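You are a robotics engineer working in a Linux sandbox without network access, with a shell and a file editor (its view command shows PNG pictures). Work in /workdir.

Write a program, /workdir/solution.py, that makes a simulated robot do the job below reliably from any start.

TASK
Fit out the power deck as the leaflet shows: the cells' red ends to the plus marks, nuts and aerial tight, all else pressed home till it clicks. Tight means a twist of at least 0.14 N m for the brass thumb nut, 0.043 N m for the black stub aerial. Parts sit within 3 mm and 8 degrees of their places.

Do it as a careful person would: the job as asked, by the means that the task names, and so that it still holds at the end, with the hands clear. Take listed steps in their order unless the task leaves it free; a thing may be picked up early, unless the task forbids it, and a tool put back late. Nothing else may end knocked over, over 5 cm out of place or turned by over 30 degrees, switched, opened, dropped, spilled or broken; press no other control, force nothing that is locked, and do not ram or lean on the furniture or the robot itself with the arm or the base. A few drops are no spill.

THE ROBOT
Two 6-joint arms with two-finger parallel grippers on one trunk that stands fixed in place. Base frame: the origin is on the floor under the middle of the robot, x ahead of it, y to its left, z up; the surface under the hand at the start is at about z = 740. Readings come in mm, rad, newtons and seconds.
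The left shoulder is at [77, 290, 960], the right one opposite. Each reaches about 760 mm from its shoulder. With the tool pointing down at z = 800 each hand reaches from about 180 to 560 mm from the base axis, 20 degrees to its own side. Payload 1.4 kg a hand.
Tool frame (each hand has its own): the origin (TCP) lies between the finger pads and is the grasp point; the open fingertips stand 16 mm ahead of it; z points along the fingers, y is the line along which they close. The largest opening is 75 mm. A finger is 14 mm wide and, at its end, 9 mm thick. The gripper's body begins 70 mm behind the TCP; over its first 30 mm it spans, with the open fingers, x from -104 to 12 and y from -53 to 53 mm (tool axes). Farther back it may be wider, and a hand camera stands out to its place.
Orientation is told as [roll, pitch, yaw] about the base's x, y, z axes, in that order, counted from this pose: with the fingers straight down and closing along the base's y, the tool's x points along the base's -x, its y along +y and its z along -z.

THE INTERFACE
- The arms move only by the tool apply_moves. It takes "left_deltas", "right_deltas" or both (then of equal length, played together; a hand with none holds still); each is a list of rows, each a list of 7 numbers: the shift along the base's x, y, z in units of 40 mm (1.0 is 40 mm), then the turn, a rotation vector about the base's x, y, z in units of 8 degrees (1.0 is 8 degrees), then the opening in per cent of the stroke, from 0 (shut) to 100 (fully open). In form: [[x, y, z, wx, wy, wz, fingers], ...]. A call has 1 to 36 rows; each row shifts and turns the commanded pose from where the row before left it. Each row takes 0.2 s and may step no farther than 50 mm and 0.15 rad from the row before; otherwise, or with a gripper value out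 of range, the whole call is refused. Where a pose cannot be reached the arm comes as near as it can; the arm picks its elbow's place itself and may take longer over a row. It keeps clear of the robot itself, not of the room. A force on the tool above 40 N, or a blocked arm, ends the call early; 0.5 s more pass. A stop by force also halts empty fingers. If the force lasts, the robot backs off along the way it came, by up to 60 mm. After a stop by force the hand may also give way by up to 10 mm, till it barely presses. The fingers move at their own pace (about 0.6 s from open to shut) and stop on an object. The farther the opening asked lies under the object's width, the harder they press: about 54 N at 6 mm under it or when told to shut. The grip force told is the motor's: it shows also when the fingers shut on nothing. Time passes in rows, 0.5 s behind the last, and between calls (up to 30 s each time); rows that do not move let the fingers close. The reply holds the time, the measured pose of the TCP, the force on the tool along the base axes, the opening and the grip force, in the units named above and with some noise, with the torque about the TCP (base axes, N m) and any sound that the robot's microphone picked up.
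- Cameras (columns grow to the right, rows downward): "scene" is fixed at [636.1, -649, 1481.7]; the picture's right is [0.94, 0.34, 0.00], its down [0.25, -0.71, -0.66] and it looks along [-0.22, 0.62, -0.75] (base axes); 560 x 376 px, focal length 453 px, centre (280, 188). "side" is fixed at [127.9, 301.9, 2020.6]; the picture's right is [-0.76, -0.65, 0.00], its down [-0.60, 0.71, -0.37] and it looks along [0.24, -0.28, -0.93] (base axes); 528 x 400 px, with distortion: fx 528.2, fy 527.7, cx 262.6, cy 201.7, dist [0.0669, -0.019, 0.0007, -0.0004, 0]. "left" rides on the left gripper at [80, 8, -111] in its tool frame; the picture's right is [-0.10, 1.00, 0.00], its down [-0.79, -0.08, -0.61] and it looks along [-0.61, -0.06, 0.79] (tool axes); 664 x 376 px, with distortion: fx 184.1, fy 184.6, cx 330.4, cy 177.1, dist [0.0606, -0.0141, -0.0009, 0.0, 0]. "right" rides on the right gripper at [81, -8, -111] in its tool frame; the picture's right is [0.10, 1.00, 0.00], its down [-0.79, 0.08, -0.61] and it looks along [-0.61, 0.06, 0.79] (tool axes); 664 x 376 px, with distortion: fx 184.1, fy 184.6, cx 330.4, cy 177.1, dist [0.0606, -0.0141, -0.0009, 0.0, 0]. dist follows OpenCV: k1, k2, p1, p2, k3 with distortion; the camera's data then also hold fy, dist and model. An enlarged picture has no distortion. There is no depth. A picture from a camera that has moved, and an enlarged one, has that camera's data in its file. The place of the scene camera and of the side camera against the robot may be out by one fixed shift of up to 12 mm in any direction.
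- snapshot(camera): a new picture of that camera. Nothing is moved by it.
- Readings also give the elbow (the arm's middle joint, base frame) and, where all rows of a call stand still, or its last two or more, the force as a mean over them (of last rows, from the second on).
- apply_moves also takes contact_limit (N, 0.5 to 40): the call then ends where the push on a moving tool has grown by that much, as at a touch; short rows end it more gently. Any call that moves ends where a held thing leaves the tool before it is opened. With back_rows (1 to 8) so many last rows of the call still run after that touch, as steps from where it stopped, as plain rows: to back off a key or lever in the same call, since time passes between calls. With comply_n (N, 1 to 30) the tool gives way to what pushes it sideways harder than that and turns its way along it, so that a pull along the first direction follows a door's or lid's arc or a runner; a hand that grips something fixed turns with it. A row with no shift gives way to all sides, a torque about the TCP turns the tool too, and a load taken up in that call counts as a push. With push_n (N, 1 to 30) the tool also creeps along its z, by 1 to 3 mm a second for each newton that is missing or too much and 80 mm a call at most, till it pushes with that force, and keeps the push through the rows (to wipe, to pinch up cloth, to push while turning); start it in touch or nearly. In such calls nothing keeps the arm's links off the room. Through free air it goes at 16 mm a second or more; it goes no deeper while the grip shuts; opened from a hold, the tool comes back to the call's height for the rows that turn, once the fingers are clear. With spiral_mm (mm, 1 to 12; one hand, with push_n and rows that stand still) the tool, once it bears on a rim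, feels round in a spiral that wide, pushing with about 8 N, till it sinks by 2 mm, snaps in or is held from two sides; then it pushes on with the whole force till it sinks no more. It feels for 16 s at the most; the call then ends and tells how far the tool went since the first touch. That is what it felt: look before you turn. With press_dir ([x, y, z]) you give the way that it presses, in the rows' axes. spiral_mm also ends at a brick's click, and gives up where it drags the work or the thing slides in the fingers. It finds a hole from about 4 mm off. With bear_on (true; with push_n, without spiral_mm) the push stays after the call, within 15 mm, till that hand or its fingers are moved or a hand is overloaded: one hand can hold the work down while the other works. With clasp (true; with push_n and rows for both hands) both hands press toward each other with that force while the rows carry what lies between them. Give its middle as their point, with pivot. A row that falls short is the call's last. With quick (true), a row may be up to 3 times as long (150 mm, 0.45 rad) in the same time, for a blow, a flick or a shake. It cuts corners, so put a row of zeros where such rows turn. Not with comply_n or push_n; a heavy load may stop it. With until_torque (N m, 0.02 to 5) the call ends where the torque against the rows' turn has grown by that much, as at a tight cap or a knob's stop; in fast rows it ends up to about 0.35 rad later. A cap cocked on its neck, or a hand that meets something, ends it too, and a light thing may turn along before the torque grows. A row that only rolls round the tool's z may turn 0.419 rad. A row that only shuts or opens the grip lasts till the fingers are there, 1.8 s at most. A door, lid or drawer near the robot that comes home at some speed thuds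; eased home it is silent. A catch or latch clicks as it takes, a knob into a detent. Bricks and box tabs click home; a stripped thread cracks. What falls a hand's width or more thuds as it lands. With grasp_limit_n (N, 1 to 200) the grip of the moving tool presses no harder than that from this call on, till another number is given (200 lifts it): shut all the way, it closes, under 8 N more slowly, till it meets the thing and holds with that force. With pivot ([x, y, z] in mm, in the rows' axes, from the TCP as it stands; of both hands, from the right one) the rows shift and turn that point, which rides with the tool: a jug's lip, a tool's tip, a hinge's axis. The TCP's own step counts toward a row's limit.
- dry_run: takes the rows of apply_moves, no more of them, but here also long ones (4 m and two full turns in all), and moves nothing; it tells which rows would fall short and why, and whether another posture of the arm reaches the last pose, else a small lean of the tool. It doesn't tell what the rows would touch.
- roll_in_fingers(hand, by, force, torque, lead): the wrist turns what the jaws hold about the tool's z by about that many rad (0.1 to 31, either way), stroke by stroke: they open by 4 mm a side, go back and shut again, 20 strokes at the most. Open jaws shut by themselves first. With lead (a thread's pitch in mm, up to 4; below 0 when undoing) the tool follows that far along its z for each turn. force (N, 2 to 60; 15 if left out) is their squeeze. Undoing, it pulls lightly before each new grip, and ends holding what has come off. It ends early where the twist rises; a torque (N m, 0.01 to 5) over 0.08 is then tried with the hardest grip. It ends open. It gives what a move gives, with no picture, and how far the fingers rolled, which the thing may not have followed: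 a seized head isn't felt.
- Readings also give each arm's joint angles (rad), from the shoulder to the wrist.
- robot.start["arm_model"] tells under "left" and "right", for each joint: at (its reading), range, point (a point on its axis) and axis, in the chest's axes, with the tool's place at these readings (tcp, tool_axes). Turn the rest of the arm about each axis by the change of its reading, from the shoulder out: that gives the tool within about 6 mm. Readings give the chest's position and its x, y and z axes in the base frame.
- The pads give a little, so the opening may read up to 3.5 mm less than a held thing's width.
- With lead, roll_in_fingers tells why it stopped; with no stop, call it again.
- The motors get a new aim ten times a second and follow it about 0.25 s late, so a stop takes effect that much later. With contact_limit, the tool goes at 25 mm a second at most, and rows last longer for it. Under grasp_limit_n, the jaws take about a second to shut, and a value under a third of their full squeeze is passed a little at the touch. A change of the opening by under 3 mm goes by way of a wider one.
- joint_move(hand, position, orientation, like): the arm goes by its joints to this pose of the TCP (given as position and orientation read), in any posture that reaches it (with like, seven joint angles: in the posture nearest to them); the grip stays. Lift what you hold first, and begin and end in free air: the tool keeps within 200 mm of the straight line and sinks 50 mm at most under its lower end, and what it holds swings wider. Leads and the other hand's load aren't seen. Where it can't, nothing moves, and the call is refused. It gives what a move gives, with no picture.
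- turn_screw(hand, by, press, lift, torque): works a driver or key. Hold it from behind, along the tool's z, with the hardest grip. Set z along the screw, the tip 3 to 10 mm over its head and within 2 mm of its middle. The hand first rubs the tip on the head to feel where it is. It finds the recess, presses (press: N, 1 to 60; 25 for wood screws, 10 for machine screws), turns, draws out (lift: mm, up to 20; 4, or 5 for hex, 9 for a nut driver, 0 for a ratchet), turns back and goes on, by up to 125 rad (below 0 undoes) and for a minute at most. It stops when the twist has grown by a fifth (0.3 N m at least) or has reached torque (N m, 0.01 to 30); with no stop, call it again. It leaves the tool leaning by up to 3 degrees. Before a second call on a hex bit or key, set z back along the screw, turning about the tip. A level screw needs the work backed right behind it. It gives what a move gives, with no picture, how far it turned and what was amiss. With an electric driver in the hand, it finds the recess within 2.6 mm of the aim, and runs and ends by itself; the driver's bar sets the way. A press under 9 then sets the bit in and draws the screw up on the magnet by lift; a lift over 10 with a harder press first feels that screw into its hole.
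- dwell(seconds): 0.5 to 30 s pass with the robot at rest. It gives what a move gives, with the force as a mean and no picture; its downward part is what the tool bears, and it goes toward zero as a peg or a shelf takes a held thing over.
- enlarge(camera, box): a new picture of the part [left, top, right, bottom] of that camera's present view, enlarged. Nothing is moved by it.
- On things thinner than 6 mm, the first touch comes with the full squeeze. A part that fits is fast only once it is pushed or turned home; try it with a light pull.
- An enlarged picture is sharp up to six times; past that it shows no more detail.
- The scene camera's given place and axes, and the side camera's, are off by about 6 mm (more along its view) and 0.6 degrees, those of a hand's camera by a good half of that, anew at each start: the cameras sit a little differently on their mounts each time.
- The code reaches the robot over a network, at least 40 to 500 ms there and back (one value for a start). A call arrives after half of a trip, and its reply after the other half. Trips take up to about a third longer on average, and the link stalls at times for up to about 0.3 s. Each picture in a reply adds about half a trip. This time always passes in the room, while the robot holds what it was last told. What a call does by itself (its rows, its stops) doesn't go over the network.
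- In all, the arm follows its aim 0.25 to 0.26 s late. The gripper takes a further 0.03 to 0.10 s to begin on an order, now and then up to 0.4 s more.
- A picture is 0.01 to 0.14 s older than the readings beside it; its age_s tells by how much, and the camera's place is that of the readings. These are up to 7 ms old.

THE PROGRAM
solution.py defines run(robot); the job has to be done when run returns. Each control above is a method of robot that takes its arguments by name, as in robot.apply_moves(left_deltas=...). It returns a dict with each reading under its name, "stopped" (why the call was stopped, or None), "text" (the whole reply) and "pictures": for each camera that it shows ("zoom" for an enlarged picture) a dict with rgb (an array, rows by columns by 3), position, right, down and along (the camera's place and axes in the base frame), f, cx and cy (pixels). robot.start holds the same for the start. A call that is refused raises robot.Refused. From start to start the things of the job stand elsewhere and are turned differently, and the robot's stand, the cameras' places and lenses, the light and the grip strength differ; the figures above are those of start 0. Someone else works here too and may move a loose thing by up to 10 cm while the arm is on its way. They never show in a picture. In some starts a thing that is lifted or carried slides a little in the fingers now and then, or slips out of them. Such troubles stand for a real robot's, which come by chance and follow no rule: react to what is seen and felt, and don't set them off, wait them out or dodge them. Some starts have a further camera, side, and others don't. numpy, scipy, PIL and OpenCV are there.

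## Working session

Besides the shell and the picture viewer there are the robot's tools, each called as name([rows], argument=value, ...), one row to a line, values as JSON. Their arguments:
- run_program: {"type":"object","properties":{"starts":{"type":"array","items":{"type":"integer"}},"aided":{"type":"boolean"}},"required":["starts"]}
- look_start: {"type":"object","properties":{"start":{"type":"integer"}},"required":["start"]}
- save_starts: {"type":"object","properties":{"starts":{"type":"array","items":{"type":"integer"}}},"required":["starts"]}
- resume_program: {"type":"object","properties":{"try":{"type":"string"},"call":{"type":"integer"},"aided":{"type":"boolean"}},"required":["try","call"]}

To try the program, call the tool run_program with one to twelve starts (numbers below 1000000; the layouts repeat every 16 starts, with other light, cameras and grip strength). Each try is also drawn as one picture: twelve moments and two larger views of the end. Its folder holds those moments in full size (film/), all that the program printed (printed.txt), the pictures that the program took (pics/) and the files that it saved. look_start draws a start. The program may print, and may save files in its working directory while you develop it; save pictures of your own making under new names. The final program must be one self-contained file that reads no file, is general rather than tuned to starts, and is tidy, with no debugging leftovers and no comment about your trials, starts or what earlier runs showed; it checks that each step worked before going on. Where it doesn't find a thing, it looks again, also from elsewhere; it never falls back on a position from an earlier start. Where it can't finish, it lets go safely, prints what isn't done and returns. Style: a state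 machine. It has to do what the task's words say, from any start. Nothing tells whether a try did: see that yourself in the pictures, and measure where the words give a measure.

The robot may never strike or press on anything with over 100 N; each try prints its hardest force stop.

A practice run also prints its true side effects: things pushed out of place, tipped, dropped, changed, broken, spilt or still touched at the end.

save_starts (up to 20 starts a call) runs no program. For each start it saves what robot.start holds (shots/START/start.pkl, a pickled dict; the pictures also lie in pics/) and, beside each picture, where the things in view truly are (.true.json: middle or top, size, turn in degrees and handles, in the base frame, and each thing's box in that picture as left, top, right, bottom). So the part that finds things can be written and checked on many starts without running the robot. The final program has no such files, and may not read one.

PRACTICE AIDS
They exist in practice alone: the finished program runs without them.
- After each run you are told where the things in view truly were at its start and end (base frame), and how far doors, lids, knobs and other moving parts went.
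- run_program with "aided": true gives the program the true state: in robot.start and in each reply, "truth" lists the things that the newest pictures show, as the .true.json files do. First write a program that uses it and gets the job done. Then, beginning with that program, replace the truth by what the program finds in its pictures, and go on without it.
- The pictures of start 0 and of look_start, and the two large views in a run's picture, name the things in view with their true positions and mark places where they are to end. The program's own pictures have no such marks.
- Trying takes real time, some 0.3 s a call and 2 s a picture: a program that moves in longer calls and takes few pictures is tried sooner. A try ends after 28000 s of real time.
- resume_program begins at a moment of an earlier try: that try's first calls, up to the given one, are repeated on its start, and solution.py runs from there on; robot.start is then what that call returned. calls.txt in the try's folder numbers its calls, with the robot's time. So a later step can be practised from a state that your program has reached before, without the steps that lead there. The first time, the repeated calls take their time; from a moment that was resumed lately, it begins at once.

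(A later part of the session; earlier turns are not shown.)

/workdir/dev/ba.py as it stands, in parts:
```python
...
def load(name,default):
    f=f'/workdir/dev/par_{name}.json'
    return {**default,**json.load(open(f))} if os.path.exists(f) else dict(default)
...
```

```bash
cd /workdir; cat src/c_shapes.py src/d_vision.py
```

```text
# ---------------------------------------------------------------------------
# Shapes: things are made of convex solids whose edges may be rounded
# ---------------------------------------------------------------------------

class Solid:
    """The hull of two rings of corners, grown all round by `rounding`."""

    def __init__(self, lower, upper, colour, rounding=0.0, smooth=False, trust=1.0, crease=0.4):
        self.rings = np.array([lower, upper], float)
        if self.normals()[-1] @ (self.rings[1].mean(0) - self.rings[0].mean(0)) < 0:
            self.rings = self.rings[:, ::-1]
        self.colour, self.rounding, self.smooth = colour, rounding, smooth
        self.trust, self.crease = trust, crease

    def placed(self, where):
        return Solid(*apply(where, self.rings), self.colour, self.rounding, self.smooth, self.trust, self.crease)

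    def normals(self):
        """Outward normals of the sides, then of the lower and the upper end."""
        lower, upper = self.rings
        ahead, above = np.roll(lower, -1, 0), np.roll(upper, -1, 0)
        sides = np.cross(above - lower, upper - ahead)
        ends = [np.cross(ring - ring[0], np.roll(ring, -1, 0) - ring[0]).sum(0) for ring in self.rings]
        normals = np.vstack([sides, -ends[0], ends[1]])
        return normals / np.linalg.norm(normals, axis=1, keepdims=True)

    def faces(self):
        lower, upper = self.rings
        return [*np.stack([lower, np.roll(lower, -1, 0), np.roll(upper, -1, 0), upper], 1), lower, upper]


def box(x, y, width, depth, z0, z1, colour, rounding=0.0, **look):
    corners = np.array([[-1, -1], [1, -1], [1, 1], [-1, 1]]) * [width / 2 - rounding, depth / 2 - rounding] + [x, y]
    return Solid(*(np.c_[corners, np.full(4, z)] for z in (z0 + rounding, z1 - rounding)), colour, rounding, **look)


def cylinder(x, y, diameter, z0, z1, colour, rounding=0.0, top=None, sides=24, **look):
    angles = np.arange(sides) * 2 * math.pi / sides
    circle = np.c_[np.cos(angles), np.sin(angles)] / math.cos(math.pi / sides) ** 0.6
    rings = [np.c_[circle * (d / 2 - rounding) + [x, y], np.full(sides, z)]
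             for d, z in ((diameter, z0 + rounding), (top or diameter, z1 - rounding))]
    return Solid(*rings, colour, rounding, smooth=True, **look)


def socket(x, y, width, depth, z0, z1, colour, wall=2.5, lead=1.2, **look):
    """Four walls round a hole, bevelled at its mouth."""
    section = [(0, z0), (0, z1), (wall - lead, z1), (wall, z1 - lead), (wall, z0)]
    mitres = [[(x + i * (width / 2 - inset), y + j * (depth / 2 - inset), z) for inset, z in section]
              for i, j in ((-1, -1), (1, -1), (1, 1), (-1, 1))]
    return [Solid(mitres[k - 1], mitres[k], colour, **look) for k in range(4)]


def patch(x, y, width, depth, z, colour, trust=1.0):
    """A flat mark on a level face."""
    return box(x, y, width, depth, z, z + 0.02, colour, trust=trust, crease=0)


def spot(x, y, diameter, z, colour, trust=1.0):
    """A round mark or hole on a level face."""
    return cylinder(x, y, diameter, z, z + 0.02, colour, trust=trust, crease=0)


class Shape:
    """Solids in one frame, with points along their edges to be matched against pictures."""

    def __init__(self, solids, spacing=1.2, counts=None):
        self.solids = solids
        self.corners = np.vstack([s.rings.reshape(-1, 3) for s in solids])
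        edges, planes, self.first_plane = [], [], []
        for index, solid in enumerate(solids):
            normals, (lower, upper) = solid.normals(), solid.rings
            n, sides = len(lower), normals[:-2]
            for a, b, other, crease in ((lower, np.roll(lower, -1, 0), normals[[-2] * n], solid.crease),
                                        (upper, np.roll(upper, -1, 0), normals[[-1] * n], solid.crease),
                                        (lower, upper, np.roll(sides, 1, 0), 0 if solid.smooth else solid.crease)):
                edges.append(np.c_[a, b, sides, other, np.tile([solid.rounding, solid.trust, crease, index], (n, 1))])
            anchors = np.vstack([lower, lower[:1], upper[:1]])
            self.first_plane.append(sum(map(len, planes)))
            planes.append(np.c_[normals, (normals * anchors).sum(1) + 0.55 * solid.rounding - 0.06])
        edges, self.planes = np.vstack(edges), np.vstack(planes)
        lengths = np.linalg.norm(edges[:, 3:6] - edges[:, :3], axis=1)
        self.counts = np.diff(np.round(np.r_[0, np.cumsum(lengths)] / spacing)).astype(int) if counts is None else counts
        which = np.repeat(np.arange(len(edges)), self.counts)
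        along = (np.arange(len(which)) - (np.cumsum(self.counts) - self.counts)[which] + 0.5) / self.counts[which]
        e = edges[which]
        self.points = e[:, :3] + (e[:, 3:6] - e[:, :3]) * along[:, None]
        self.tangents = (e[:, 3:6] - e[:, :3]) / lengths[which, None]
        self.face_a, self.face_b = e[:, 6:9], e[:, 9:12]
        self.rounding, self.trust, self.crease = e[:, 12:15].T
        self.owner = e[:, 15].astype(int)

    def edges_from(self, eye):
        """Every edge point as it shows from `eye`, its outward direction and its weight (0 if it faces away)."""
        view = eye - self.points
        sees_a, sees_b = (self.face_a * view).sum(1) > 0, (self.face_b * view).sum(1) > 0
        middle = self.face_a + self.face_b
        middle /= np.linalg.norm(middle, axis=1, keepdims=True)
        outward = np.cross(self.tangents, view)
        outward /= np.linalg.norm(outward, axis=1, keepdims=True) * np.where((outward * middle).sum(1) < 0, -1, 1)[:, None]
        outline = sees_a != sees_b
        points = self.points + self.rounding[:, None] * np.where(outline[:, None], outward, middle)
        return points, outward, self.trust * np.where(outline, 1.0, self.crease * sees_a), outline

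    def crossings(self, origins, directions, grow=0.0):
        """Where rays enter and leave each solid, in lengths of their direction vectors."""
        normals = self.planes[:, :3].T.astype(np.float32)
        room = (self.planes[:, 3] + grow).astype(np.float32) - origins.astype(np.float32) @ normals
        speed = directions.astype(np.float32) @ normals
        speed[speed == 0] = 1e-9
        when = room / speed
        return (np.maximum.reduceat(np.where(speed < 0, when, -np.inf), self.first_plane, axis=1),
                np.minimum.reduceat(np.where(speed > 0, when, np.inf), self.first_plane, axis=1))

    def hides(self, points, eye, grow=0.0):
        enter, leave = self.crossings(points, eye - points, grow)
        return ((enter < leave) & (leave > 0.001) & (enter < 1)).any(1)

    def distance(self, points):
        """About how far each point lies outside the shape; negative inside."""
        outside = points.astype(np.float32) @ self.planes[:, :3].T.astype(np.float32) - self.planes[:, 3].astype(np.float32)
        return np.maximum.reduceat(outside, self.first_plane, axis=1).min(1)


# ---------------------------------------------------------------------------
# Vision: fitting shapes to the edges in a picture
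# ---------------------------------------------------------------------------

class Picture:
    """An undistorted picture and its pinhole camera."""

    def __init__(self, data):
        self.rgb = np.ascontiguousarray(data['rgb'], np.float32)
        self.f, self.centre = float(data['f']), np.array([data['cx'], data['cy']], float) - 0.5
        axes = Rotation.from_matrix(np.array([data['right'], data['down'], data['along']]).T).as_matrix()
        self.told = pose(data['position'], axes)
        self.size = np.array(self.rgb.shape[1::-1])
        self.soft = cv2.GaussianBlur(self.rgb, (0, 0), 0.7)

    def pixels(self, points):
        """Where points given in the camera's frame show."""
        return points[..., :2] / np.maximum(points[..., 2:], 1.0) * self.f + self.centre

    def rays(self, pixels):
        pixels = np.asarray(pixels, float)
        return np.concatenate([(pixels - self.centre) / self.f, np.ones(pixels.shape[:-1] + (1,))], -1)

    def contains(self, pixels, border=0):
        return ((pixels >= border) & (pixels <= self.size - 1 - border)).all(-1)

    def sample(self, pixels):
        grid = np.ascontiguousarray(pixels, np.float32)
        return cv2.remap(self.soft, grid, None, cv2.INTER_LINEAR, borderMode=cv2.BORDER_REPLICATE)


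class Outline:
    """The edge points of a shape that show in a picture; `blockers` are (shape, pose, margin) in the camera's frame."""

    def __init__(self, picture, shape, where, blockers=(), most=900, border=3):
        eye = inv(where)[:3, 3]
        points, outward, weight, is_outline = shape.edges_from(eye)
        seen = apply(where, points)
        end_on = np.abs((shape.tangents * (points - eye)).sum(1)) > 0.97 * np.linalg.norm(points - eye, axis=1)
        index = np.flatnonzero((weight > 0) & ~end_on & (seen[:, 2] > 20) & picture.contains(picture.pixels(seen), border))
        if len(index) > 2 * most:
            index = index[np.linspace(0, len(index) - 1, 2 * most).astype(int)]
        index = index[~shape.hides(points[index], eye)]
        for other, place, margin in blockers:
            into = inv(place)
            index = index[~other.hides(apply(into, seen[index]), into[:3, 3], margin)]
        self.picture, self.index = picture, index
        self.points, self.outward, self.tangents = points[index], outward[index], shape.tangents[index]
        self.weight, self.is_outline = weight[index], is_outline[index]

    def __len__(self):
        return len(self.index)

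    def project(self, where):
        """The points in the camera's frame, their pixels and the edges' outward normals in the picture."""
        seen = apply(where, self.points)
        pixels = self.picture.pixels(seen)
        along = self.picture.pixels(seen + 0.1 * self.tangents @ where[:3, :3].T) - pixels
        normals = np.c_[along[:, 1], -along[:, 0]] / np.linalg.norm(along, axis=1, keepdims=True)
        across = self.picture.pixels(seen + 0.1 * self.outward @ where[:3, :3].T) - pixels
        return seen, pixels, normals * np.where((normals * across).sum(1) < 0, -1, 1)[:, None]


def edge_candidates(picture, pixels, normals, reach, keep=3):
    """The strongest colour steps across each edge point: their offsets in pixels and their strengths."""
    steps = np.arange(-reach - 2, reach + 3)
    line = pixels[:, None] + steps[:, None] * normals[:, None]
    along = np.c_[-normals[:, 1], normals[:, 0]][:, None]
    profile = sum(picture.sample(line + k * along) for k in (-2, 0, 2)) / 3
    slope = np.linalg.norm(profile[:, 2:] - profile[:, :-2], axis=2) / 2
    before, here, after = slope[:, :-2], slope[:, 1:-1], slope[:, 2:]
    peaks = np.where((here >= before) & (here > after), here, 0)
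    best = np.argsort(-peaks, axis=1)[:, :keep]
    before, here, after, strength = (np.take_along_axis(a, best, 1) for a in (before, here, after, peaks))
    return best - reach + np.clip((after - before) / np.maximum(2 * (2 * here - before - after), 1e-6), -0.5, 0.5), strength


def edge_jacobian(picture, seen, normals, pivot):
    """How the edge points move along their normals as the shape shifts and turns about `pivot`."""
    depth = seen[:, 2:]
    shift = picture.f / depth * np.c_[normals, -(normals * seen[:, :2]).sum(1, keepdims=True) / depth]
    return np.c_[shift, np.cross(seen - pivot, shift)]


def spread(axes, shift, turn):
    """Information matrix of a pose known to within `shift` mm and `turn` degrees along the given axes."""
    both = np.kron(np.eye(2), axes[:3, :3])
    return both @ np.diag(1 / np.r_[np.ones(3) * shift, np.ones(3) * turn * DEG] ** 2) @ both.T


class Fit:
    """A shape's pose in the camera's frame, drawn from `guess` to the picture's edges and held by a prior."""

    def __init__(self, picture, shape, guess, prior, information, blockers=(), reaches=(8, 4, 3), most=900):
        self.pose, self.score, self.count, self.information = guess, 0.0, 0, information
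        for reach in reaches:
            self.outline = outline = Outline(picture, shape, self.pose, blockers, most)
            if len(outline) < 12:
                return
            _, pixels, normals = outline.project(self.pose)
            offsets, strength = edge_candidates(picture, pixels, normals, reach)
            targets = (pixels * normals).sum(1, keepdims=True) + offsets
            sure = strength ** 2 / (strength ** 2 + 5.0 ** 2)
            sure *= np.sqrt(strength / np.maximum(strength.max(1, keepdims=True), 1e-6))
            for width in np.geomspace(reach * 0.6, max(0.9, reach * 0.2), 5):
                seen = apply(self.pose, outline.points)
                errors = targets - (picture.pixels(seen) * normals).sum(1, keepdims=True)
                belief = sure / (1 + (errors / width) ** 2) ** 2
                pick = belief.argmax(1)[:, None]
                error, belief = np.take_along_axis(errors, pick, 1)[:, 0], np.take_along_axis(belief, pick, 1)[:, 0]
                jacobian = edge_jacobian(picture, seen, normals, self.pose[:3, 3])
                noise = 0.6 ** 2 + (0.22 * picture.f / seen[:, 2]) ** 2
                weighted = jacobian.T * (belief * outline.weight / noise)
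                self.evidence = weighted @ jacobian
                self.information = self.evidence + information
                pull = weighted @ error + information @ difference(self.pose, prior)
                self.pose = moved(self.pose, np.linalg.solve(self.information, pull))
        self.error, self.belief, self.count = error, belief, len(outline)
        matched = (np.abs(errors) < 1.5) & (strength > 3.0)
        self.score = float(np.average(matched.any(1), weights=outline.weight))


class EdgeMap:
    """How well each pixel of a shrunken picture looks like an edge, for each of several directions."""

    DIRECTIONS = 12

    def __init__(self, picture, shrink):
        self.picture, self.shrink = picture, shrink
        small = cv2.resize(picture.rgb, None, fx=1 / shrink, fy=1 / shrink, interpolation=cv2.INTER_AREA)
        small = cv2.GaussianBlur(small, (0, 0), 0.7)
        gx, gy = (cv2.Sobel(small, cv2.CV_32F, *order, scale=1 / 8) for order in ((1, 0), (0, 1)))
        xx, xy, yy = (gx * gx).sum(2), (gx * gy).sum(2), (gy * gy).sum(2)
        self.maps = []
        for angle in np.arange(self.DIRECTIONS) * math.pi / self.DIRECTIONS:
            c, s = math.cos(angle), math.sin(angle)
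            across = c * c * xx + 2 * c * s * xy + s * s * yy
            aligned = (across / (xx + yy + 1e-3)) ** 4
            self.maps.append((aligned * np.sqrt(np.maximum(across, 0) / (across + 12.0 ** 2))).astype(np.float32))
        self.padded = {}

    def scores(self, pixels, normals, weights, reach):
        """The mean edge response for every shift of up to `reach` shrunken pixels."""
        if reach not in self.padded:
            self.padded[reach] = [cv2.copyMakeBorder(m, *[reach + 1] * 4, cv2.BORDER_CONSTANT, value=0.08) for m in self.maps]
        maps, side = self.padded[reach], 2 * reach + 1
        spots = np.round((pixels + 0.5) / self.shrink - 0.5).astype(int) + 1
        ways = np.round(np.arctan2(normals[:, 1], normals[:, 0]) / math.pi * self.DIRECTIONS).astype(int) % self.DIRECTIONS
        total = np.zeros((side, side), np.float32)
        for (x, y), way, weight in zip(spots.tolist(), ways.tolist(), weights.tolist()):
            total = cv2.scaleAdd(maps[way][y:y + side, x:x + side], weight, total)
        return total / max(weights.sum(), 1e-6)


def swung(picture, where, shift):
    """The pose turned about the camera so that the picture's middle shifts by so many pixels."""
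    a, b = unit(picture.rays(picture.size / 2)), unit(picture.rays(picture.size / 2 + shift))
    return pose(turn=rot(np.cross(a, b))) @ where


def search(picture, shape, guesses, radius, blockers=(), keep=3, shrink=2):
    """The best matches of a shape's edges within `radius` pixels of the guessed poses, best first."""
    edges, reach, found = EdgeMap(picture, shrink), int(radius / shrink), []
    for guess in guesses:
        outline = Outline(picture, shape, guess, blockers, most=200)
        if len(outline) < 12:
            continue
        _, pixels, normals = outline.project(guess)
        scores = edges.scores(pixels, normals, outline.weight, reach)
        for _ in range(2):
            _, score, _, at = cv2.minMaxLoc(scores)
            found.append((score, swung(picture, guess, (np.array(at) - reach) * shrink)))
            cv2.circle(scores, at, 4, 0, -1)
    found.sort(key=lambda item: -item[0])
    return found[:keep]
```

```bash
cd /workdir; cat dev/v.py dev/ba.py dev/m_deck.py dev/m_parts.py dev/fit_parts.py dev/data.py dev/log.py dev/sheet.py; for f in dev/par_*.json; do echo $f; python3 -c "
import json,sys
d=json.load(open('$f')); print({k:round(v,2) for k,v in d.items()})"; done
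```

```text
import os; os.environ["OPENBLAS_NUM_THREADS"]="1"
import sys,glob
sys.path.insert(0,'/workdir/dev')
from data import *
for f in sorted(glob.glob('/workdir/src/[a-z]_*.py')): exec(compile(open(f).read(),f,'exec'))
np.set_printoptions(precision=2,suppress=True,linewidth=200)
def pic(p):
    m=dict(p['meta']); m['rgb']=rgb(p); return Picture(m)
def overlay(picture,items,scale=2,blockers=(),crop=None):
    im=cv2.resize(picture.rgb.astype(np.uint8),None,fx=scale,fy=scale,interpolation=cv2.INTER_CUBIC)
    allp=[]
    for k,(shape,where) in enumerate(items):
        o=Outline(picture,shape,where,blockers,most=5000,border=0)
        if not len(o): continue
        _,px,_=o.project(where); allp.append(px)
        for (x,y),ol in zip((px+0.5)*scale-0.5,o.is_outline):
            cv2.circle(im,(int(x*16),int(y*16)),14,[(255,0,255),(0,255,0),(255,255,0)][k%3] if ol else (0,255,255),-1,cv2.LINE_AA,4)
    if crop and allp:
        c=((allp[0].min(0)+allp[0].max(0))/2*scale).astype(int); h=int(crop*scale/2)
        x=int(np.clip(c[0]-h,0,max(0,im.shape[1]-2*h))); y=int(np.clip(c[1]-h,0,max(0,im.shape[0]-2*h))); im=im[y:y+2*h,x:x+2*h]
    return im
def rectify(picture,where,z,x0,x1,y0,y1,s=5,grid=10):
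    xs=np.arange(x0,x1,1/s); ys=np.arange(y1,y0,-1/s); X,Y=np.meshgrid(xs,ys)
    px=picture.pixels(apply(where,np.stack([X,Y,np.full_like(X,z)],-1)))
    im=cv2.remap(picture.rgb,px.astype(np.float32),None,cv2.INTER_CUBIC).clip(0,255).astype(np.uint8)
    if grid:
        for x in range(int(np.ceil(x0/grid)*grid),int(x1),grid):
            for y in range(int(np.ceil(y0/grid)*grid),int(y1),grid): cv2.circle(im,(int((x-x0)*s),int((y1-y)*s)),1,(255,0,255),-1)
            if x%20==0: cv2.putText(im,str(x),(int((x-x0)*s)-8,im.shape[0]-3),0,0.35,(255,255,0),1)
        for y in range(int(np.ceil(y0/20)*20),int(y1),20): cv2.putText(im,str(y),(0,int((y1-y)*s)+4),0,0.35,(255,255,0),1)
    return im
def dbg(run):
    out=[]
    for l in open(f'/workdir/runs/{run}/dbg.txt'):
        if l[0].isdigit(): out.append((int(l.split()[0]),l.split()[1],l))
    return out
exec(open('/workdir/dev/v.py').read())
import json,os,time
CREAM,DARK,BRASS,STEEL,RED,WHITE=(215,213,205),(55,58,66),(190,150,40),(175,178,185),(190,40,40),(230,230,235)
YELLOW,GREEN,BLACK,BLUE,TEAL,ORANGE,PURPLE,GREY=(205,165,30),(25,115,70),(35,36,40),(40,80,190),(45,145,160),(215,110,35),(115,45,150),(95,100,112)
def rough_fingers(gap):
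    out=[]
    for s in (1,-1):
        def ring(z,x0,x1,t):
            ys=sorted([s*gap/2,s*(gap/2+t)]); return [[x0,ys[0],z],[x1,ys[0],z],[x1,ys[1],z],[x0,ys[1],z]]
        out+=[Solid(ring(-8,-28,9,9),ring(16,-6,6,3),DARK),Solid(ring(-65,-100,11,28),ring(-8,-28,9,9),DARK)]
    return Shape(out+[box(-46,0,116,110,-130,-62,DARK)],spacing=10)
def hand_blockers(p,picture,margin=5):
    if p['cam'] not in('left','right'): return []
    st=p['state']; h=p['cam']
    return [(rough_fingers(st[h+'_finger_gap']),inv(picture.told)@tool_pose(st[h+'_position'],st[h+'_orientation']),margin)]
def grid_terms(picture,G,blockers,reach,mat=None,pitch=20.0):
    """G: pose of the grid frame (z=0 on the table, lines at multiples of pitch) in the camera frame."""
    C=inv(G); rays=picture.rays([[0,0],[picture.size[0],0],picture.size,[0,picture.size[1]],picture.size/2])@C[:3,:3].T
    c=C[:3,3]-rays[4]*C[2,3]/rays[4,2]; R=min(220,1.3*norm(c-C[:3,3])*picture.size[0]/2/picture.f+20)
    pts=[];tan=[]
    for ax in (0,1):
        ls=np.arange(np.ceil((c[ax]-R)/pitch),(c[ax]+R)/pitch)*pitch; al=np.arange(np.floor((c[1-ax]-R)/pitch)*pitch,c[1-ax]+R,pitch/8)+pitch/16
        al=al[np.abs((al+pitch/2)%pitch-pitch/2)>2]
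        A,B=np.meshgrid(ls,al); q=np.zeros((A.size,3)); q[:,ax]=A.ravel(); q[:,1-ax]=B.ravel(); pts.append(q); tan.append(np.tile(np.eye(3)[1-ax],(len(q),1)))
    pts=np.vstack(pts); tan=np.vstack(tan); seen=apply(G,pts); px=picture.pixels(seen); k=picture.contains(px,4)&(seen[:,2]>20)
    pts,tan,seen,px=pts[k],tan[k],seen[k],px[k]
    if len(pts)>1500:
        k=np.random.RandomState(0).permutation(len(pts))[:1500]; pts,tan,seen,px=pts[k],tan[k],seen[k],px[k]
    for sh,pl,m in blockers:
        into=inv(pl); k=~sh.hides(apply(into,seen),into[:3,3],m+1); pts,tan,seen,px=pts[k],tan[k],seen[k],px[k]
    if len(pts)<10: return None
    al=picture.pixels(seen+0.1*tan@G[:3,:3].T)-px; al/=np.linalg.norm(al,axis=1,keepdims=True); nr=np.c_[al[:,1],-al[:,0]]
    st=np.arange(-reach-4,reach+5); line=px[:,None]+st[:,None]*nr[:,None]
    prof=sum(picture.sample(line+k*al[:,None]) for k in (-4,-2,0,2,4))/5
    g=prof[...,0]+prof[...,1]; ridge=g[:,3:-3]-np.maximum(g[:,:-6],g[:,6:]); gg=g[:,3:-3]
    b=ridge[:,1:-1].argmax(1)+1; i=np.arange(len(b)); s=ridge[i,b]
    l,m,r=gg[i,b-1],gg[i,b],gg[i,b+1]; off=b-reach-1+np.clip((r-l)/np.maximum(2*(2*m-l-r),1e-6),-.7,.7)
    col=prof[i,b]; ok=(s>6)&(col[:,2]>1.25*col[:,0])&(col[:,2]>60)
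    return seen[ok],nr[ok],off[ok],len(pts)
def edge_terms(picture,shape,X,blockers,reach):
    o=Outline(picture,shape,X,blockers,most=1500)
    if len(o)<8: return None
    seen,px,nr=o.project(X); off,s=edge_candidates(picture,px,nr,reach)
    sure=s**2/(s**2+25)*np.sqrt(s/np.maximum(s.max(1,keepdims=True),1e-6)); w=max(1.0,reach*0.4)
    bel=sure/(1+(off/w)**2)**2; k=bel.argmax(1); i=np.arange(len(k))
    return o,seen,nr,off[i,k],bel[i,k]*o.weight
def bundle(build,par,free,views,reaches,spacing=1.0,grid=None,sig=1.0,verbose=True):
    """views: dicts with picture, X (shape in camera), blockers. grid: name of pose function(par,view)->grid frame in the shape frame."""
    par=dict(par)
    for reach in reaches:
        sh=Shape(build(par),spacing); eps=0.05
        alts=[Shape(build({**par,k:par[k]+eps}),spacing,sh.counts) for k in free]
        n=len(free); H=np.eye(n)/sig**2*3; g=np.zeros(n); keep=[]; tot=[];gt=[]
        for v in views:
            p,X=v['picture'],v['X']; t=edge_terms(p,sh,X,v['blockers'],reach)
            if t is None: continue
            o,seen,nr,e,w=t; J=edge_jacobian(p,seen,nr,X[:3,3]); eye=inv(X)[:3,3]
            Jp=np.stack([((a.edges_from(eye)[0][o.index]-o.points).clip(-3*eps,3*eps)@X[:3,:3].T*J[:,:3]).sum(1)/eps for a in alts],1) if n else np.zeros((len(e),0))
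            v['score']=float(np.average((np.abs(e)<1.2)&(w>0.1*o.weight),weights=o.weight)); tot.append(np.sqrt((w*e*e).sum()/w.sum()))
            if grid:
                L=grid(par,v); G=X@L; t=grid_terms(p,G,v['blockers']+[(sh,X,1)],max(3,reach))
                if t is not None and len(t[0])>5:
                    s2,n2,e2,cnt=t; J2=edge_jacobian(p,s2,n2,X[:3,3]); loc=apply(inv(G),s2)
                    Jp2=np.stack([((apply(X@grid({**par,k:par[k]+eps},v),loc)-s2)*J2[:,:3]).sum(1)/eps for k in free],1) if n else np.zeros((len(e2),0))
                    w2=2/(1+(e2/max(0.7,reach*0.4))**2)**2; gt.append(np.median(np.abs(e2))); v['grid']=(len(e2),gt[-1])
                    J=np.vstack([J,J2]); Jp=np.vstack([Jp,Jp2]); e=np.r_[e,e2]; w=np.r_[w,w2]
            A=(J.T*w)@J+spread(X,5,2); B=(J.T*w)@Jp; a=(J.T*w)@e; Ai=np.linalg.inv(A); v['cov']=Ai
            H+=(Jp.T*w)@Jp-B.T@Ai@B; g+=(Jp.T*w)@e-B.T@Ai@a; keep.append((v,Ai,B,a))
        d=np.linalg.solve(H,g) if n else np.zeros(0)
        for k,x in zip(free,d): par[k]+=float(x)
        for v,Ai,B,a in keep: v['X']=moved(v['X'],Ai@(a-B@d))
    if verbose:
        sd=np.sqrt(np.diag(np.linalg.inv(H))) if n else []
        print('views',len(keep),'rms',round(np.mean(tot),2),'grid',round(np.median(gt),2) if gt else None,'score',round(np.mean([v['score'] for v,*_ in keep]),2),' '.join(f"{k}={par[k]:.2f}"+('?' if s>0.15 else '') for k,s in zip(free,sd)))
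    return par
class NS:
    def __init__(s,d): s.__dict__=d
def load(name,default):
    f=f'/workdir/dev/par_{name}.json'
    return {**default,**json.load(open(f))} if os.path.exists(f) else dict(default)
def save(name,par): json.dump(par,open(f'/workdir/dev/par_{name}.json','w'))
DECKS={'006_start0':(380,-60),'006_start1':(380,40),'006_start3':(330,-10),'006_start9':(380,-110)}
DECK0=dict(L=220,W=100,jl=256,jw=108,bl=24,bt=4,by=52.5,bz=3,cx=104,cl=16,ex=112.5,el=16,ey=44,ew=20,sx=122,sd=7,
  px=-22.5,py=17,ps=9,x1=-6,x2=46,x3=98,y1=40,y0=0,d1=8,d2=10,h1=8,d3=5,h3=19,q1=20,q2=40,qy=-33,qd=4,qh=5,
  ax=74,ay=-33,aw=21,ad=13,ah=6,tx=-89,ty=39,tw=16,th=24,td=4.5,tp=30,cc=-66,cy=17,bw=58,bd=10,bh=3,kx=25,ky=10.5,kw=6,kd=3,kh=14,wx=35.5,ww=3,wd=18,wh=16,wt=21,wf=2,gx=0,gy=0,gz=-7.7,wall=2.5,lead=1.2,mw=16,md=8)
def deck(par):
    p=NS(par); S=[box(0,0,p.L,p.W,-4,0,CREAM,0.4),box(0,0,p.jl,p.jw,-8,-4,DARK,0.4,trust=0.5)]
    for s in (1,-1):
        S+=[box(0,s*p.by,p.bl,p.bt,-4,p.bz,DARK,0.4,trust=0.5),box(s*p.ex,0,p.bt,p.el,-4,p.bz,DARK,0.4,trust=0.5),spot(s*p.sx,0,p.sd,-3.5,STEEL,0.3)]
        for t in (1,-1):
            S+=[box(t*p.cx,s*p.by,p.cl,p.bt,-4,p.bz,DARK,0.4,trust=0.5),box(t*p.ex,s*p.ey,p.bt,p.ew,-4,p.bz,DARK,0.4,trust=0.5)]
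            S+=[box(p.cc+t*p.wx,s*p.cy,p.ww,p.wd,0,p.wh,CREAM,0.4,trust=0.4)]
            lo=box(p.cc+t*p.wx,s*p.cy,p.ww,p.wd,p.wh,p.wt,CREAM).rings; lo[1,:,0]+=t*p.wf
            S+=[Solid(*lo,CREAM,trust=0.4)]
            for u in (1,-1): S+=[box(p.cc+t*p.kx,s*p.cy+u*p.ky,p.kw,p.kd,0,p.kh,CREAM,0.4,trust=0.4)]
        S+=[patch(p.px,s*p.py,p.ps,p.ps,0.05,RED),box(p.tx,s*p.ty,p.tw,p.tw,0,p.th,CREAM,0.6,trust=0.5),cylinder(p.tx,s*p.ty,p.td,p.th-2,p.tp,BRASS,1.2,sides=12,crease=0),box(p.cc,s*p.cy,p.bw,p.bd,0,p.bh,CREAM,0.3,trust=0.4)]
    for x,y in ((p.x1,p.y1),(p.x2,p.y1),(p.x3,p.y1),(p.x2,p.y0)): S+=[cylinder(x,y,p.d1,0,p.h1,CREAM,0.5,sides=16,trust=0.5)]
    for x in (p.x1,p.x3): S+=[cylinder(x,p.y0,p.d2,0,p.h1,CREAM,0.5,sides=16,trust=0.5),cylinder(x,p.y0,p.d3,p.h1,p.h3,STEEL,0.5,sides=12,trust=0.5)]
    for x in (p.q1,p.q2): S+=[cylinder(x,p.qy,p.qd,-1,p.qh,BRASS,1.0,sides=12,crease=0)]
    S+=socket(p.ax,p.ay,p.aw,p.ad,0,p.ah,YELLOW,wall=p.wall,lead=p.lead)
    return S
def deck_grid(par,v): return pose([par['gx'],par['gy'],par['gz']])
ALONG_X=pose(turn=rot_y(90*DEG))
def m_board(par):
    p=NS(par); t=p.t
    S=[box(0,0,p.L,p.W,0,t,GREEN),cylinder(p.cx,p.cy,p.cd,t,p.ch,DARK,0.4,sides=16)]
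    S+=[spot(s*p.hx,p.hy,p.hd,t,DARK) for s in (1,-1)]
    k=dict(wall=p.wall,lead=p.lead)
    for x in (p.d1,p.d2): S+=socket(x,p.dy,p.dw,p.dd,t,p.dh,BLACK,**k)
    S+=socket(p.ux,p.uy,p.uw,p.ud,t,p.dh,BLACK,**k)+socket(p.rx,p.ry,p.rw,p.rd,t,p.rh,BLACK,**k)
    for x,c in ((p.f1,RED),(p.f2,BLUE)): S+=socket(x,p.fy,p.fw,p.fd,t,p.fh,c,wall=p.fwall,lead=p.flead)
    return S
def m_nut(par):
    p=NS(par); return [cylinder(0,0,p.D,p.z1,p.H,BRASS,0.4,sides=32),cylinder(0,0,p.d,0,p.z1+0.5,BRASS,0.4),spot(0,0,p.hd,p.H,DARK,0.7)]
def m_cell(par):
    p=NS(par); up=pose([0,0,p.D/2])@ALONG_X
    return [s.placed(up) for s in [cylinder(0,0,p.D,-p.L/2,p.x2,TEAL,p.r,sides=32),cylinder(0,0,p.D+0.1,p.x1,p.x3,RED,sides=32,crease=1),cylinder(0,0,p.bd,p.x2-1,p.L/2,STEEL,sides=12,trust=0.3)]]
def m_clamp(par):
    p=NS(par); return [box(0,0,p.W,p.L,p.z0,p.H,ORANGE,p.r)]
def m_driver(par):
    p=NS(par); S=[box(0,0,p.pw,p.pd,0,p.z1,BLACK),box(0,0,p.W,p.L,p.z1,p.z2,PURPLE),box(0,0,4*p.fs+p.ft,p.fl,p.z2,p.z3,STEEL,trust=0.4)]
    return S+[box(i*p.fs,0,p.ft,p.fl,p.z3-0.3,p.H,STEEL,trust=0.6) for i in range(-2,3)]
def m_charger(par):
    p=NS(par); return [box(p.px,0,p.pw,p.pd,0,p.z1,BLACK),box(p.px,0,p.L,p.W,p.z1,p.z2,GREEN),box(p.ux,p.uy,p.uw,p.ud,p.z2,p.H,STEEL,p.ur),box(p.ix,p.iy,p.iw,p.id,p.z2,p.ih,DARK,p.ir)]
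def m_relay(par):
    p=NS(par); return [box(0,0,p.pw,p.pd,0,p.z1+0.3,BLACK),box(0,0,p.L,p.W,p.z1,p.H,BLACK,p.r)]
def m_receiver(par):
    p=NS(par); return [box(0,0,p.L,p.W,0,p.H,GREY,p.r),cylinder(p.sx,0,p.sd,p.H-1,p.sh,BRASS,0.7,sides=16),patch(p.lx,0,p.lw,p.ld,p.H+0.05,WHITE)]
def m_link(par):
    p=NS(par); S=[box(0,0,p.pw,p.pd,0,p.z1+0.3,YELLOW),box(0,0,p.L,p.W,p.z1,p.H,YELLOW,p.r)]
    c=np.arange(8)*np.pi/4; rings=[]
    for a,z in [(0,p.H-1)]+[(a,p.lz) for a in np.linspace(0,np.pi,7)]+[(np.pi,p.H-1)]:
        rr=p.lr+p.lt*np.cos(c); rings.append(np.c_[rr*np.cos(a),p.lt*np.sin(c),z+rr*np.sin(a)])
    return S+[Solid(a,b,RED,smooth=True,trust=0.4,crease=0) for a,b in zip(rings,rings[1:])]
def m_aerial(par):
    p=NS(par); return [cylinder(0,0,p.D,0,p.z1,BRASS,0.3,crease=0.6),cylinder(0,0,p.d,p.z1,p.z2,BLACK,crease=0),cylinder(0,0,p.d,p.z2,p.z3,BLACK,top=p.d3,crease=0),cylinder(0,0,p.w1,p.z3-1,p.H,BLACK,0.6,top=p.w2,sides=12,crease=0)]
def m_fuse(par,c=RED):
    p=NS(par); return [box(0,0,p.T,p.W,p.z1,p.H,c,p.r)]+[box(0,s*p.by,p.bt,p.bw,0,p.z1+0.3,STEEL) for s in (1,-1)]
MODELS=dict(
 board=(m_board,dict(L=120,W=58,t=1.6,cx=53,cy=17,cd=8,ch=11,hx=52,hy=-19,hd=6.5,d1=-44,d2=-14,dy=14,dw=16,dd=22,dh=8.6,ux=27,uy=14,uw=30,ud=19,rx=22,ry=-17,rw=17.4,rd=15.4,rh=8.6,f1=-26,f2=-4,fy=-16,fw=8,fd=21,fh=8.6,wall=2.5,lead=1.2,fwall=2.5,flead=1.2)),
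 nut=(m_nut,dict(D=22,z1=10,H=18,d=12,hd=6.5)),cell=(m_cell,dict(D=18,L=65,x1=22,x2=31.5,x3=30.5,r=0.8,bd=6)),clamp=(m_clamp,dict(W=16,L=94,z0=0,H=11,r=1)),
 driver=(m_driver,dict(pw=10,pd=16,z1=7,z2=8.6,W=16,L=22,z3=11,fs=3,ft=1.2,fl=14,H=20)),
 charger=(m_charger,dict(px=0,pw=24,pd=14,z1=7,z2=8.6,L=32,W=22,ux=9.5,uy=0,uw=14,ud=14,H=16,ur=0.7,ix=-9,iy=0,iw=10,id=10,ih=14.5,ir=1)),
 relay=(m_relay,dict(pw=12,pd=10,z1=7,L=18,W=16,H=25,r=1)),receiver=(m_receiver,dict(L=36,W=22,H=15,r=1.5,sx=9,sd=6,sh=21,lx=-8,lw=15,ld=14)),
 link=(m_link,dict(pw=14,pd=7,z1=7,L=19,W=12,H=23,r=1,lz=26,lr=5,lt=1.8)),aerial=(m_aerial,dict(D=15,z1=8,d=14,z2=22,z3=30,d3=6.5,w1=5.5,w2=4.5,H=62)),
 fuse=(m_fuse,dict(T=5.5,W=19,z1=7,H=20,r=0.8,by=4.7,bt=0.8,bw=5.2)))
NAMES=dict(board='main board',nut='thumb nut',cell='round cell',clamp='cell clamp',driver='motor driver',charger='charger',relay='relay',receiver='receiver',link='arming link',aerial='aerial',fuse=' fuse')
def table_pose(kind,c,yaw,flip=0):
    if kind=='fuse':
        R=rot_z(yaw*DEG+flip*np.pi)@rot_y(90*DEG); return pose(np.array([c[0],c[1],743])-R@[0,0,10],R)
    return pose([c[0],c[1],750 if kind=='board' else 740],rot_z(yaw*DEG))
exec(open('dev/ba.py').read()); exec(open('dev/m_parts.py').read())
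PP={r:pictures(r) for r in DECKS}
def collect(kind,build,par):
    sh=Shape(build(par),0.8); views=[]; last=None
    for run,(dx,dy) in DECKS.items():
        P=PP[run]
        for n,h,l in dbg(run):
            if NAMES[kind] not in l or n not in P or h=='scene': continue
            c=eval(l[l.index('['):l.index(']')+1]); yaw=float(l[l.index(']')+1:].split()[0])
            if c[2] in(745,757) and kind in('fuse','cell'): continue
            if not any(t['name'].endswith(NAMES[kind].split()[-1]) or kind=='charger' for t in P[n]['truth'] if norm(np.array(t['centre'])-c)<3): continue
            p=pic(P[n]); B=hand_blockers(P[n],p); best=None
            for flip in ((0,1) if kind=='fuse' else (0,)):
                T=table_pose(kind,c,yaw,flip); g=inv(p.told)@T; up=inv(p.told)[:3,2]
                gs=[moved(g,np.r_[dz*unit(g[:3,3]),up*a*DEG]) for a in (-4,0,4) for dz in (-10,0,10)]
                if kind=='board' and l.split()[-1]=='6': f=[(1,last)]
                else: f=search(p,sh,gs,150 if l.split()[-1]=='6' else 70,B,keep=3,shrink=3 if l.split()[-1]=='6' else 2)
                for s,x in f:
                    F=Fit(p,sh,x,x,spread(g,5,2),B,reaches=(8,5,3))
                    if best is None or F.score>best[0].score: best=(F,T)
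            F,T=best; last=F.pose
            views.append(dict(run=run,n=n,h=h,picture=p,blockers=B,X=F.pose,score=F.score,key=f'{run[-1]}_{c[0]:.0f}',T=T,D=pose([dx,dy,740]),told=p.told))
    return views
def part_grid(par,v):
    k=v['key']; T=v['T']; c=pose(T[:3,3]); return inv(pose([par['x'+k],par['y'+k],par['gz']])@c@pose(turn=rot_z(par['a'+k]*DEG))@inv(c)@T)@v['D']
if __name__=='__main__':
  ims=[]
  for kind in sys.argv[1:]:
    build,par0=MODELS[kind]; par=load(kind,par0); views=collect(kind,build,par)
    med=np.median([v['score'] for v in views]); views=[v for v in views if v['score']>med*0.75]
    fixed=dict(board=['L'],nut=['D'],cell=['L','bd'],clamp=['L'],driver=['L'],charger=['W','pw','pd'],relay=['L'],receiver=['L'],link=['L'],aerial=['H'],fuse=['W'])[kind]
    free=[k for k in par0 if k not in fixed]
    par=bundle(build,par,free,views,[10,8,8,6,5,4,4,3],spacing=0.8,verbose=False,sig=0.7)
    extra=[a+k for k in {v['key'] for v in views} for a in 'xya']; par.update({k:0.0 for k in extra}); par['gz']=-0.3 if kind!='fuse' else -0.55
    if kind in('nut','aerial','cell'):
        for v in views:  # turn about the free axis to the told attitude
            g=inv(v['told'])@v['T']; ax=0 if kind=='cell' else 2; d=rotvec(inv(v['X'])@g); c=pose([0,0,9] if kind=='cell' else [0,0,0]); v['X']=v['X']@c@pose(turn=rot(np.eye(3)[ax]*d[ax]))@inv(c)
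    for v in views: v['X0']=v['X']
    free=[k for k in par0 if k not in('bd',) and not(kind=='charger' and k in('pw','pd'))]
    par=bundle(build,par,free+extra,views,[20,16,12,10,8,6,5,4,3,3,3],spacing=0.8,grid=part_grid,verbose=False,sig=0.7)
    print(kind,end=' '); par=bundle(build,par,free,views,[3],spacing=0.8,grid=part_grid,sig=0.7)
    save(kind,{k:par[k] for k in par0}); sh=Shape(build(par),0.7)
    pickle.dump([{k:x for k,x in v.items() if k not in('picture','blockers')}|{'G':part_grid(par,v)} for v in views],open(f'dev/views_{kind}.pkl','wb'))
    ims=[overlay(v['picture'],[(sh,v['X'])],*((1.5,v['blockers'],220) if kind not in('board','cell','clamp','aerial') else (330/376,v['blockers'],376))) for v in views[1::max(1,len(views)//3)][:3]]
    sheet(ims,3,f'pics/fit_{kind}.png')
import pickle,glob,re,json,cv2,numpy as np
def calls(run):
    out=[]
    with open(f'/workdir/runs/{run}/log.pkl','rb') as f:
        while True:
            try: out.append(pickle.load(f))
            except EOFError: break
    return out
def pictures(run):
    """dict call number -> dict(file, cam, meta, state(latest readings), truth)"""
    cs=calls(run); files=sorted((f for f in glob.glob(f'/workdir/runs/{run}/pics/*.png')),key=lambda f:(int(re.search(r'/(\d+)_[a-z]+.png',f).group(1)),f))
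    start=[f for f in files if '/000_' in f]; files=[f for f in files if '/000_' not in f]
    n=sum(1 for c in cs[1:] if c[3]['pictures']); files=files[len(files)-n:] if len(files)>n else files
    out={}; state={}; i=0
    for n,name,kw,r,dt in cs:
        if 'left_position' in r: state=r
        if n>0 and r['pictures'] and i<len(files):
            (c,m),=r['pictures'].items()
            out[n]=dict(file=files[i],cam=kw.get('camera'),meta=m,state=state,truth=r.get('truth'),n=n,run=run); i+=1
    return out
def rgb(p): return cv2.imread(p['file'])[:,:,::-1].copy()
def sheet(ims,cols,out='/workdir/pics/m.png',labels=None,scale=1):
    if scale!=1: ims=[cv2.resize(i,None,fx=scale,fy=scale,interpolation=cv2.INTER_AREA if scale<1 else cv2.INTER_CUBIC) for i in ims]
    h=max(i.shape[0] for i in ims); w=max(i.shape[1] for i in ims)
    W=np.zeros((h*((len(ims)+cols-1)//cols),w*cols,3),np.uint8)
    for k,i in enumerate(ims):
        y,x=(k//cols)*h,(k%cols)*w; W[y:y+i.shape[0],x:x+i.shape[1]]=i
        if labels: cv2.putText(W,str(labels[k]),(x+2,y+12),0,0.42,(255,255,0),1,cv2.LINE_AA)
    cv2.imwrite(out,W[:,:,::-1])


# ---- development only ----
import pickle as _pickle, time as _time
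np.set_printoptions(precision=2, suppress=True, linewidth=200)
class Logged:
    def __init__(self, robot):
        self._r = robot; self.Refused = robot.Refused; self.start = robot.start; self.log = []; self.n = 0
        self.f = open('log.pkl', 'wb')
        self._put('start', {}, robot.start, 0)
    def _put(self, name, kw, r, dt):
        r2 = dict(r); r2['pictures'] = {c: {k: v for k, v in p.items() if k != 'rgb'} for c, p in r.get('pictures', {}).items()}
        _pickle.dump((self.n, name, kw, r2, dt), self.f); self.f.flush(); self.n += 1
    def __getattr__(self, name):
        def call(**kw):
            t = _time.time()
            r = getattr(self._r, name)(**kw)
            self._put(name, kw, r, _time.time() - t)
            return r
        return call
import sys
sys.path.insert(0,'/workdir/dev')
from data import *
run,cols,cw,ch,sc=sys.argv[1],int(sys.argv[2]),int(sys.argv[3]),int(sys.argv[4]),float(sys.argv[5])
P=pictures(run); ns=[]
for a in sys.argv[6:]:
    if '-' in a: x,y=a.split('-'); ns+=[n for n in range(int(x),int(y)+1) if n in P]
    else: ns.append(int(a))
ims=[]
for n in ns:
    im=rgb(P[n]); y,x=max(0,(im.shape[0]-ch)//2),max(0,(im.shape[1]-cw)//2); ims.append(im[y:y+ch,x:x+cw])
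sheet(ims,cols,labels=ns,scale=sc)
dev/par_aerial.json
{'D': 14.13, 'z1': 8.54, 'd': 13.8, 'z2': 22.77, 'z3': 31.37, 'd3': 5.21, 'w1': 5.63, 'w2': 4.65, 'H': 62.74}
dev/par_board.json
{'L': 119.82, 'W': 57.75, 't': 1.75, 'cx': 51.91, 'cy': 17.99, 'cd': 7.68, 'ch': 10.46, 'hx': 52.0, 'hy': -19.04, 'hd': 5.95, 'd1': -44.01, 'd2': -14.0, 'dy': 14.06, 'dw': 15.71, 'dd': 21.72, 'dh': 8.78, 'ux': 25.98, 'uy': 14.06, 'uw': 27.31, 'ud': 17.35, 'rx': 21.99, 'ry': -16.93, 'rw': 17.31, 'rd': 15.33, 'rh': 8.78, 'f1': -26.01, 'f2': -4.01, 'fy': -15.93, 'fw': 7.8, 'fd': 20.78, 'fh': 8.69, 'wall': 2.33, 'lead': 1.15, 'fwall': 2.8, 'flead': 1.49}
dev/par_cell.json
{'D': 17.97, 'L': 64.79, 'x1': 19.37, 'x2': 30.58, 'x3': 30.52, 'r': 0.4, 'bd': 6}
dev/par_charger.json
{'px': -0.73, 'pw': 24, 'pd': 14, 'z1': 7.4, 'z2': 8.81, 'L': 31.76, 'W': 21.85, 'ux': 8.72, 'uy': 0.02, 'uw': 14.73, 'ud': 13.87, 'H': 16.14, 'ur': 0.62, 'ix': -8.7, 'iy': 0.01, 'iw': 10.05, 'id': 10.1, 'ih': 15.47, 'ir': 1.58}
dev/par_clamp.json
{'W': 16.05, 'L': 94.03, 'z0': -0.07, 'H': 10.63, 'r': 0.7}
dev/par_deck.json
{'L': 219.82, 'W': 99.81, 'jl': 255.89, 'jw': 109.89, 'bl': 23.81, 'bt': 5.17, 'by': 52.8, 'bz': 3.23, 'cx': 103.76, 'cl': 14.48, 'ex': 112.77, 'el': 15.94, 'ey': 45.82, 'ew': 19.19, 'sx': 121.96, 'sd': 7.03, 'px': -22.97, 'py': 17.01, 'ps': 8.92, 'x1': -5.97, 'x2': 45.89, 'x3': 97.96, 'y1': 40.93, 'y0': -0.01, 'd1': 8.0, 'd2': 10.14, 'h1': 8.16, 'd3': 4.77, 'h3': 16.25, 'q1': 20.02, 'q2': 40.03, 'qy': -32.95, 'qd': 3.83, 'qh': 5.69, 'ax': 74.02, 'ay': -32.91, 'aw': 19.33, 'ad': 12.33, 'ah': 6.93, 'tx': -87.97, 'ty': 39.68, 'tw': 15.37, 'th': 23.57, 'td': 3.78, 'tp': 29.34, 'cc': -66.02, 'cy': 17.02, 'bw': 55.96, 'bd': 9.95, 'bh': 4.29, 'kx': 23.98, 'ky': 10.9, 'kw': 5.81, 'kd': 2.86, 'kh': 16.05, 'wx': 35.05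, 'ww': 3.35, 'wd': 18.14, 'wh': 17.59, 'wt': 19.88, 'wf': 0.75, 'gx': 0.15, 'gy': -0.11, 'gz': -8.61, 'wall': 2.3, 'lead': 0.94, 'mw': 16, 'md': 8}
dev/par_driver.json
{'pw': 8.01, 'pd': 14.17, 'z1': 7.47, 'z2': 8.79, 'W': 16.01, 'L': 21.9, 'z3': 9.32, 'fs': 3.2, 'ft': 1.09, 'fl': 13.86, 'H': 19.9}
dev/par_fuse.json
{'T': 5.05, 'W': 18.91, 'z1': 7.14, 'H': 19.43, 'r': 0.58, 'by': 4.75, 'bt': -0.18, 'bw': 5.05}
dev/par_link.json
{'pw': 12.97, 'pd': 5.99, 'z1': 7.23, 'L': 18.88, 'W': 11.91, 'H': 20.83, 'r': 1.02, 'lz': 26.82, 'lr': 4.55, 'lt': 1.8}
dev/par_nut.json
{'D': 22.26, 'z1': 9.29, 'H': 17.7, 'd': 10.74, 'hd': 5.8}
dev/par_receiver.json
{'L': 35.94, 'W': 21.97, 'H': 15.14, 'r': 1.65, 'sx': 8.96, 'sd': 5.82, 'sh': 20.07, 'lx': -8.0, 'lw': 16.02, 'ld': 14.02}
dev/par_relay.json
{'pw': 11.04, 'pd': 9.1, 'z1': 7.17, 'L': 17.74, 'W': 15.8, 'H': 24.99, 'r': 0.86}
```

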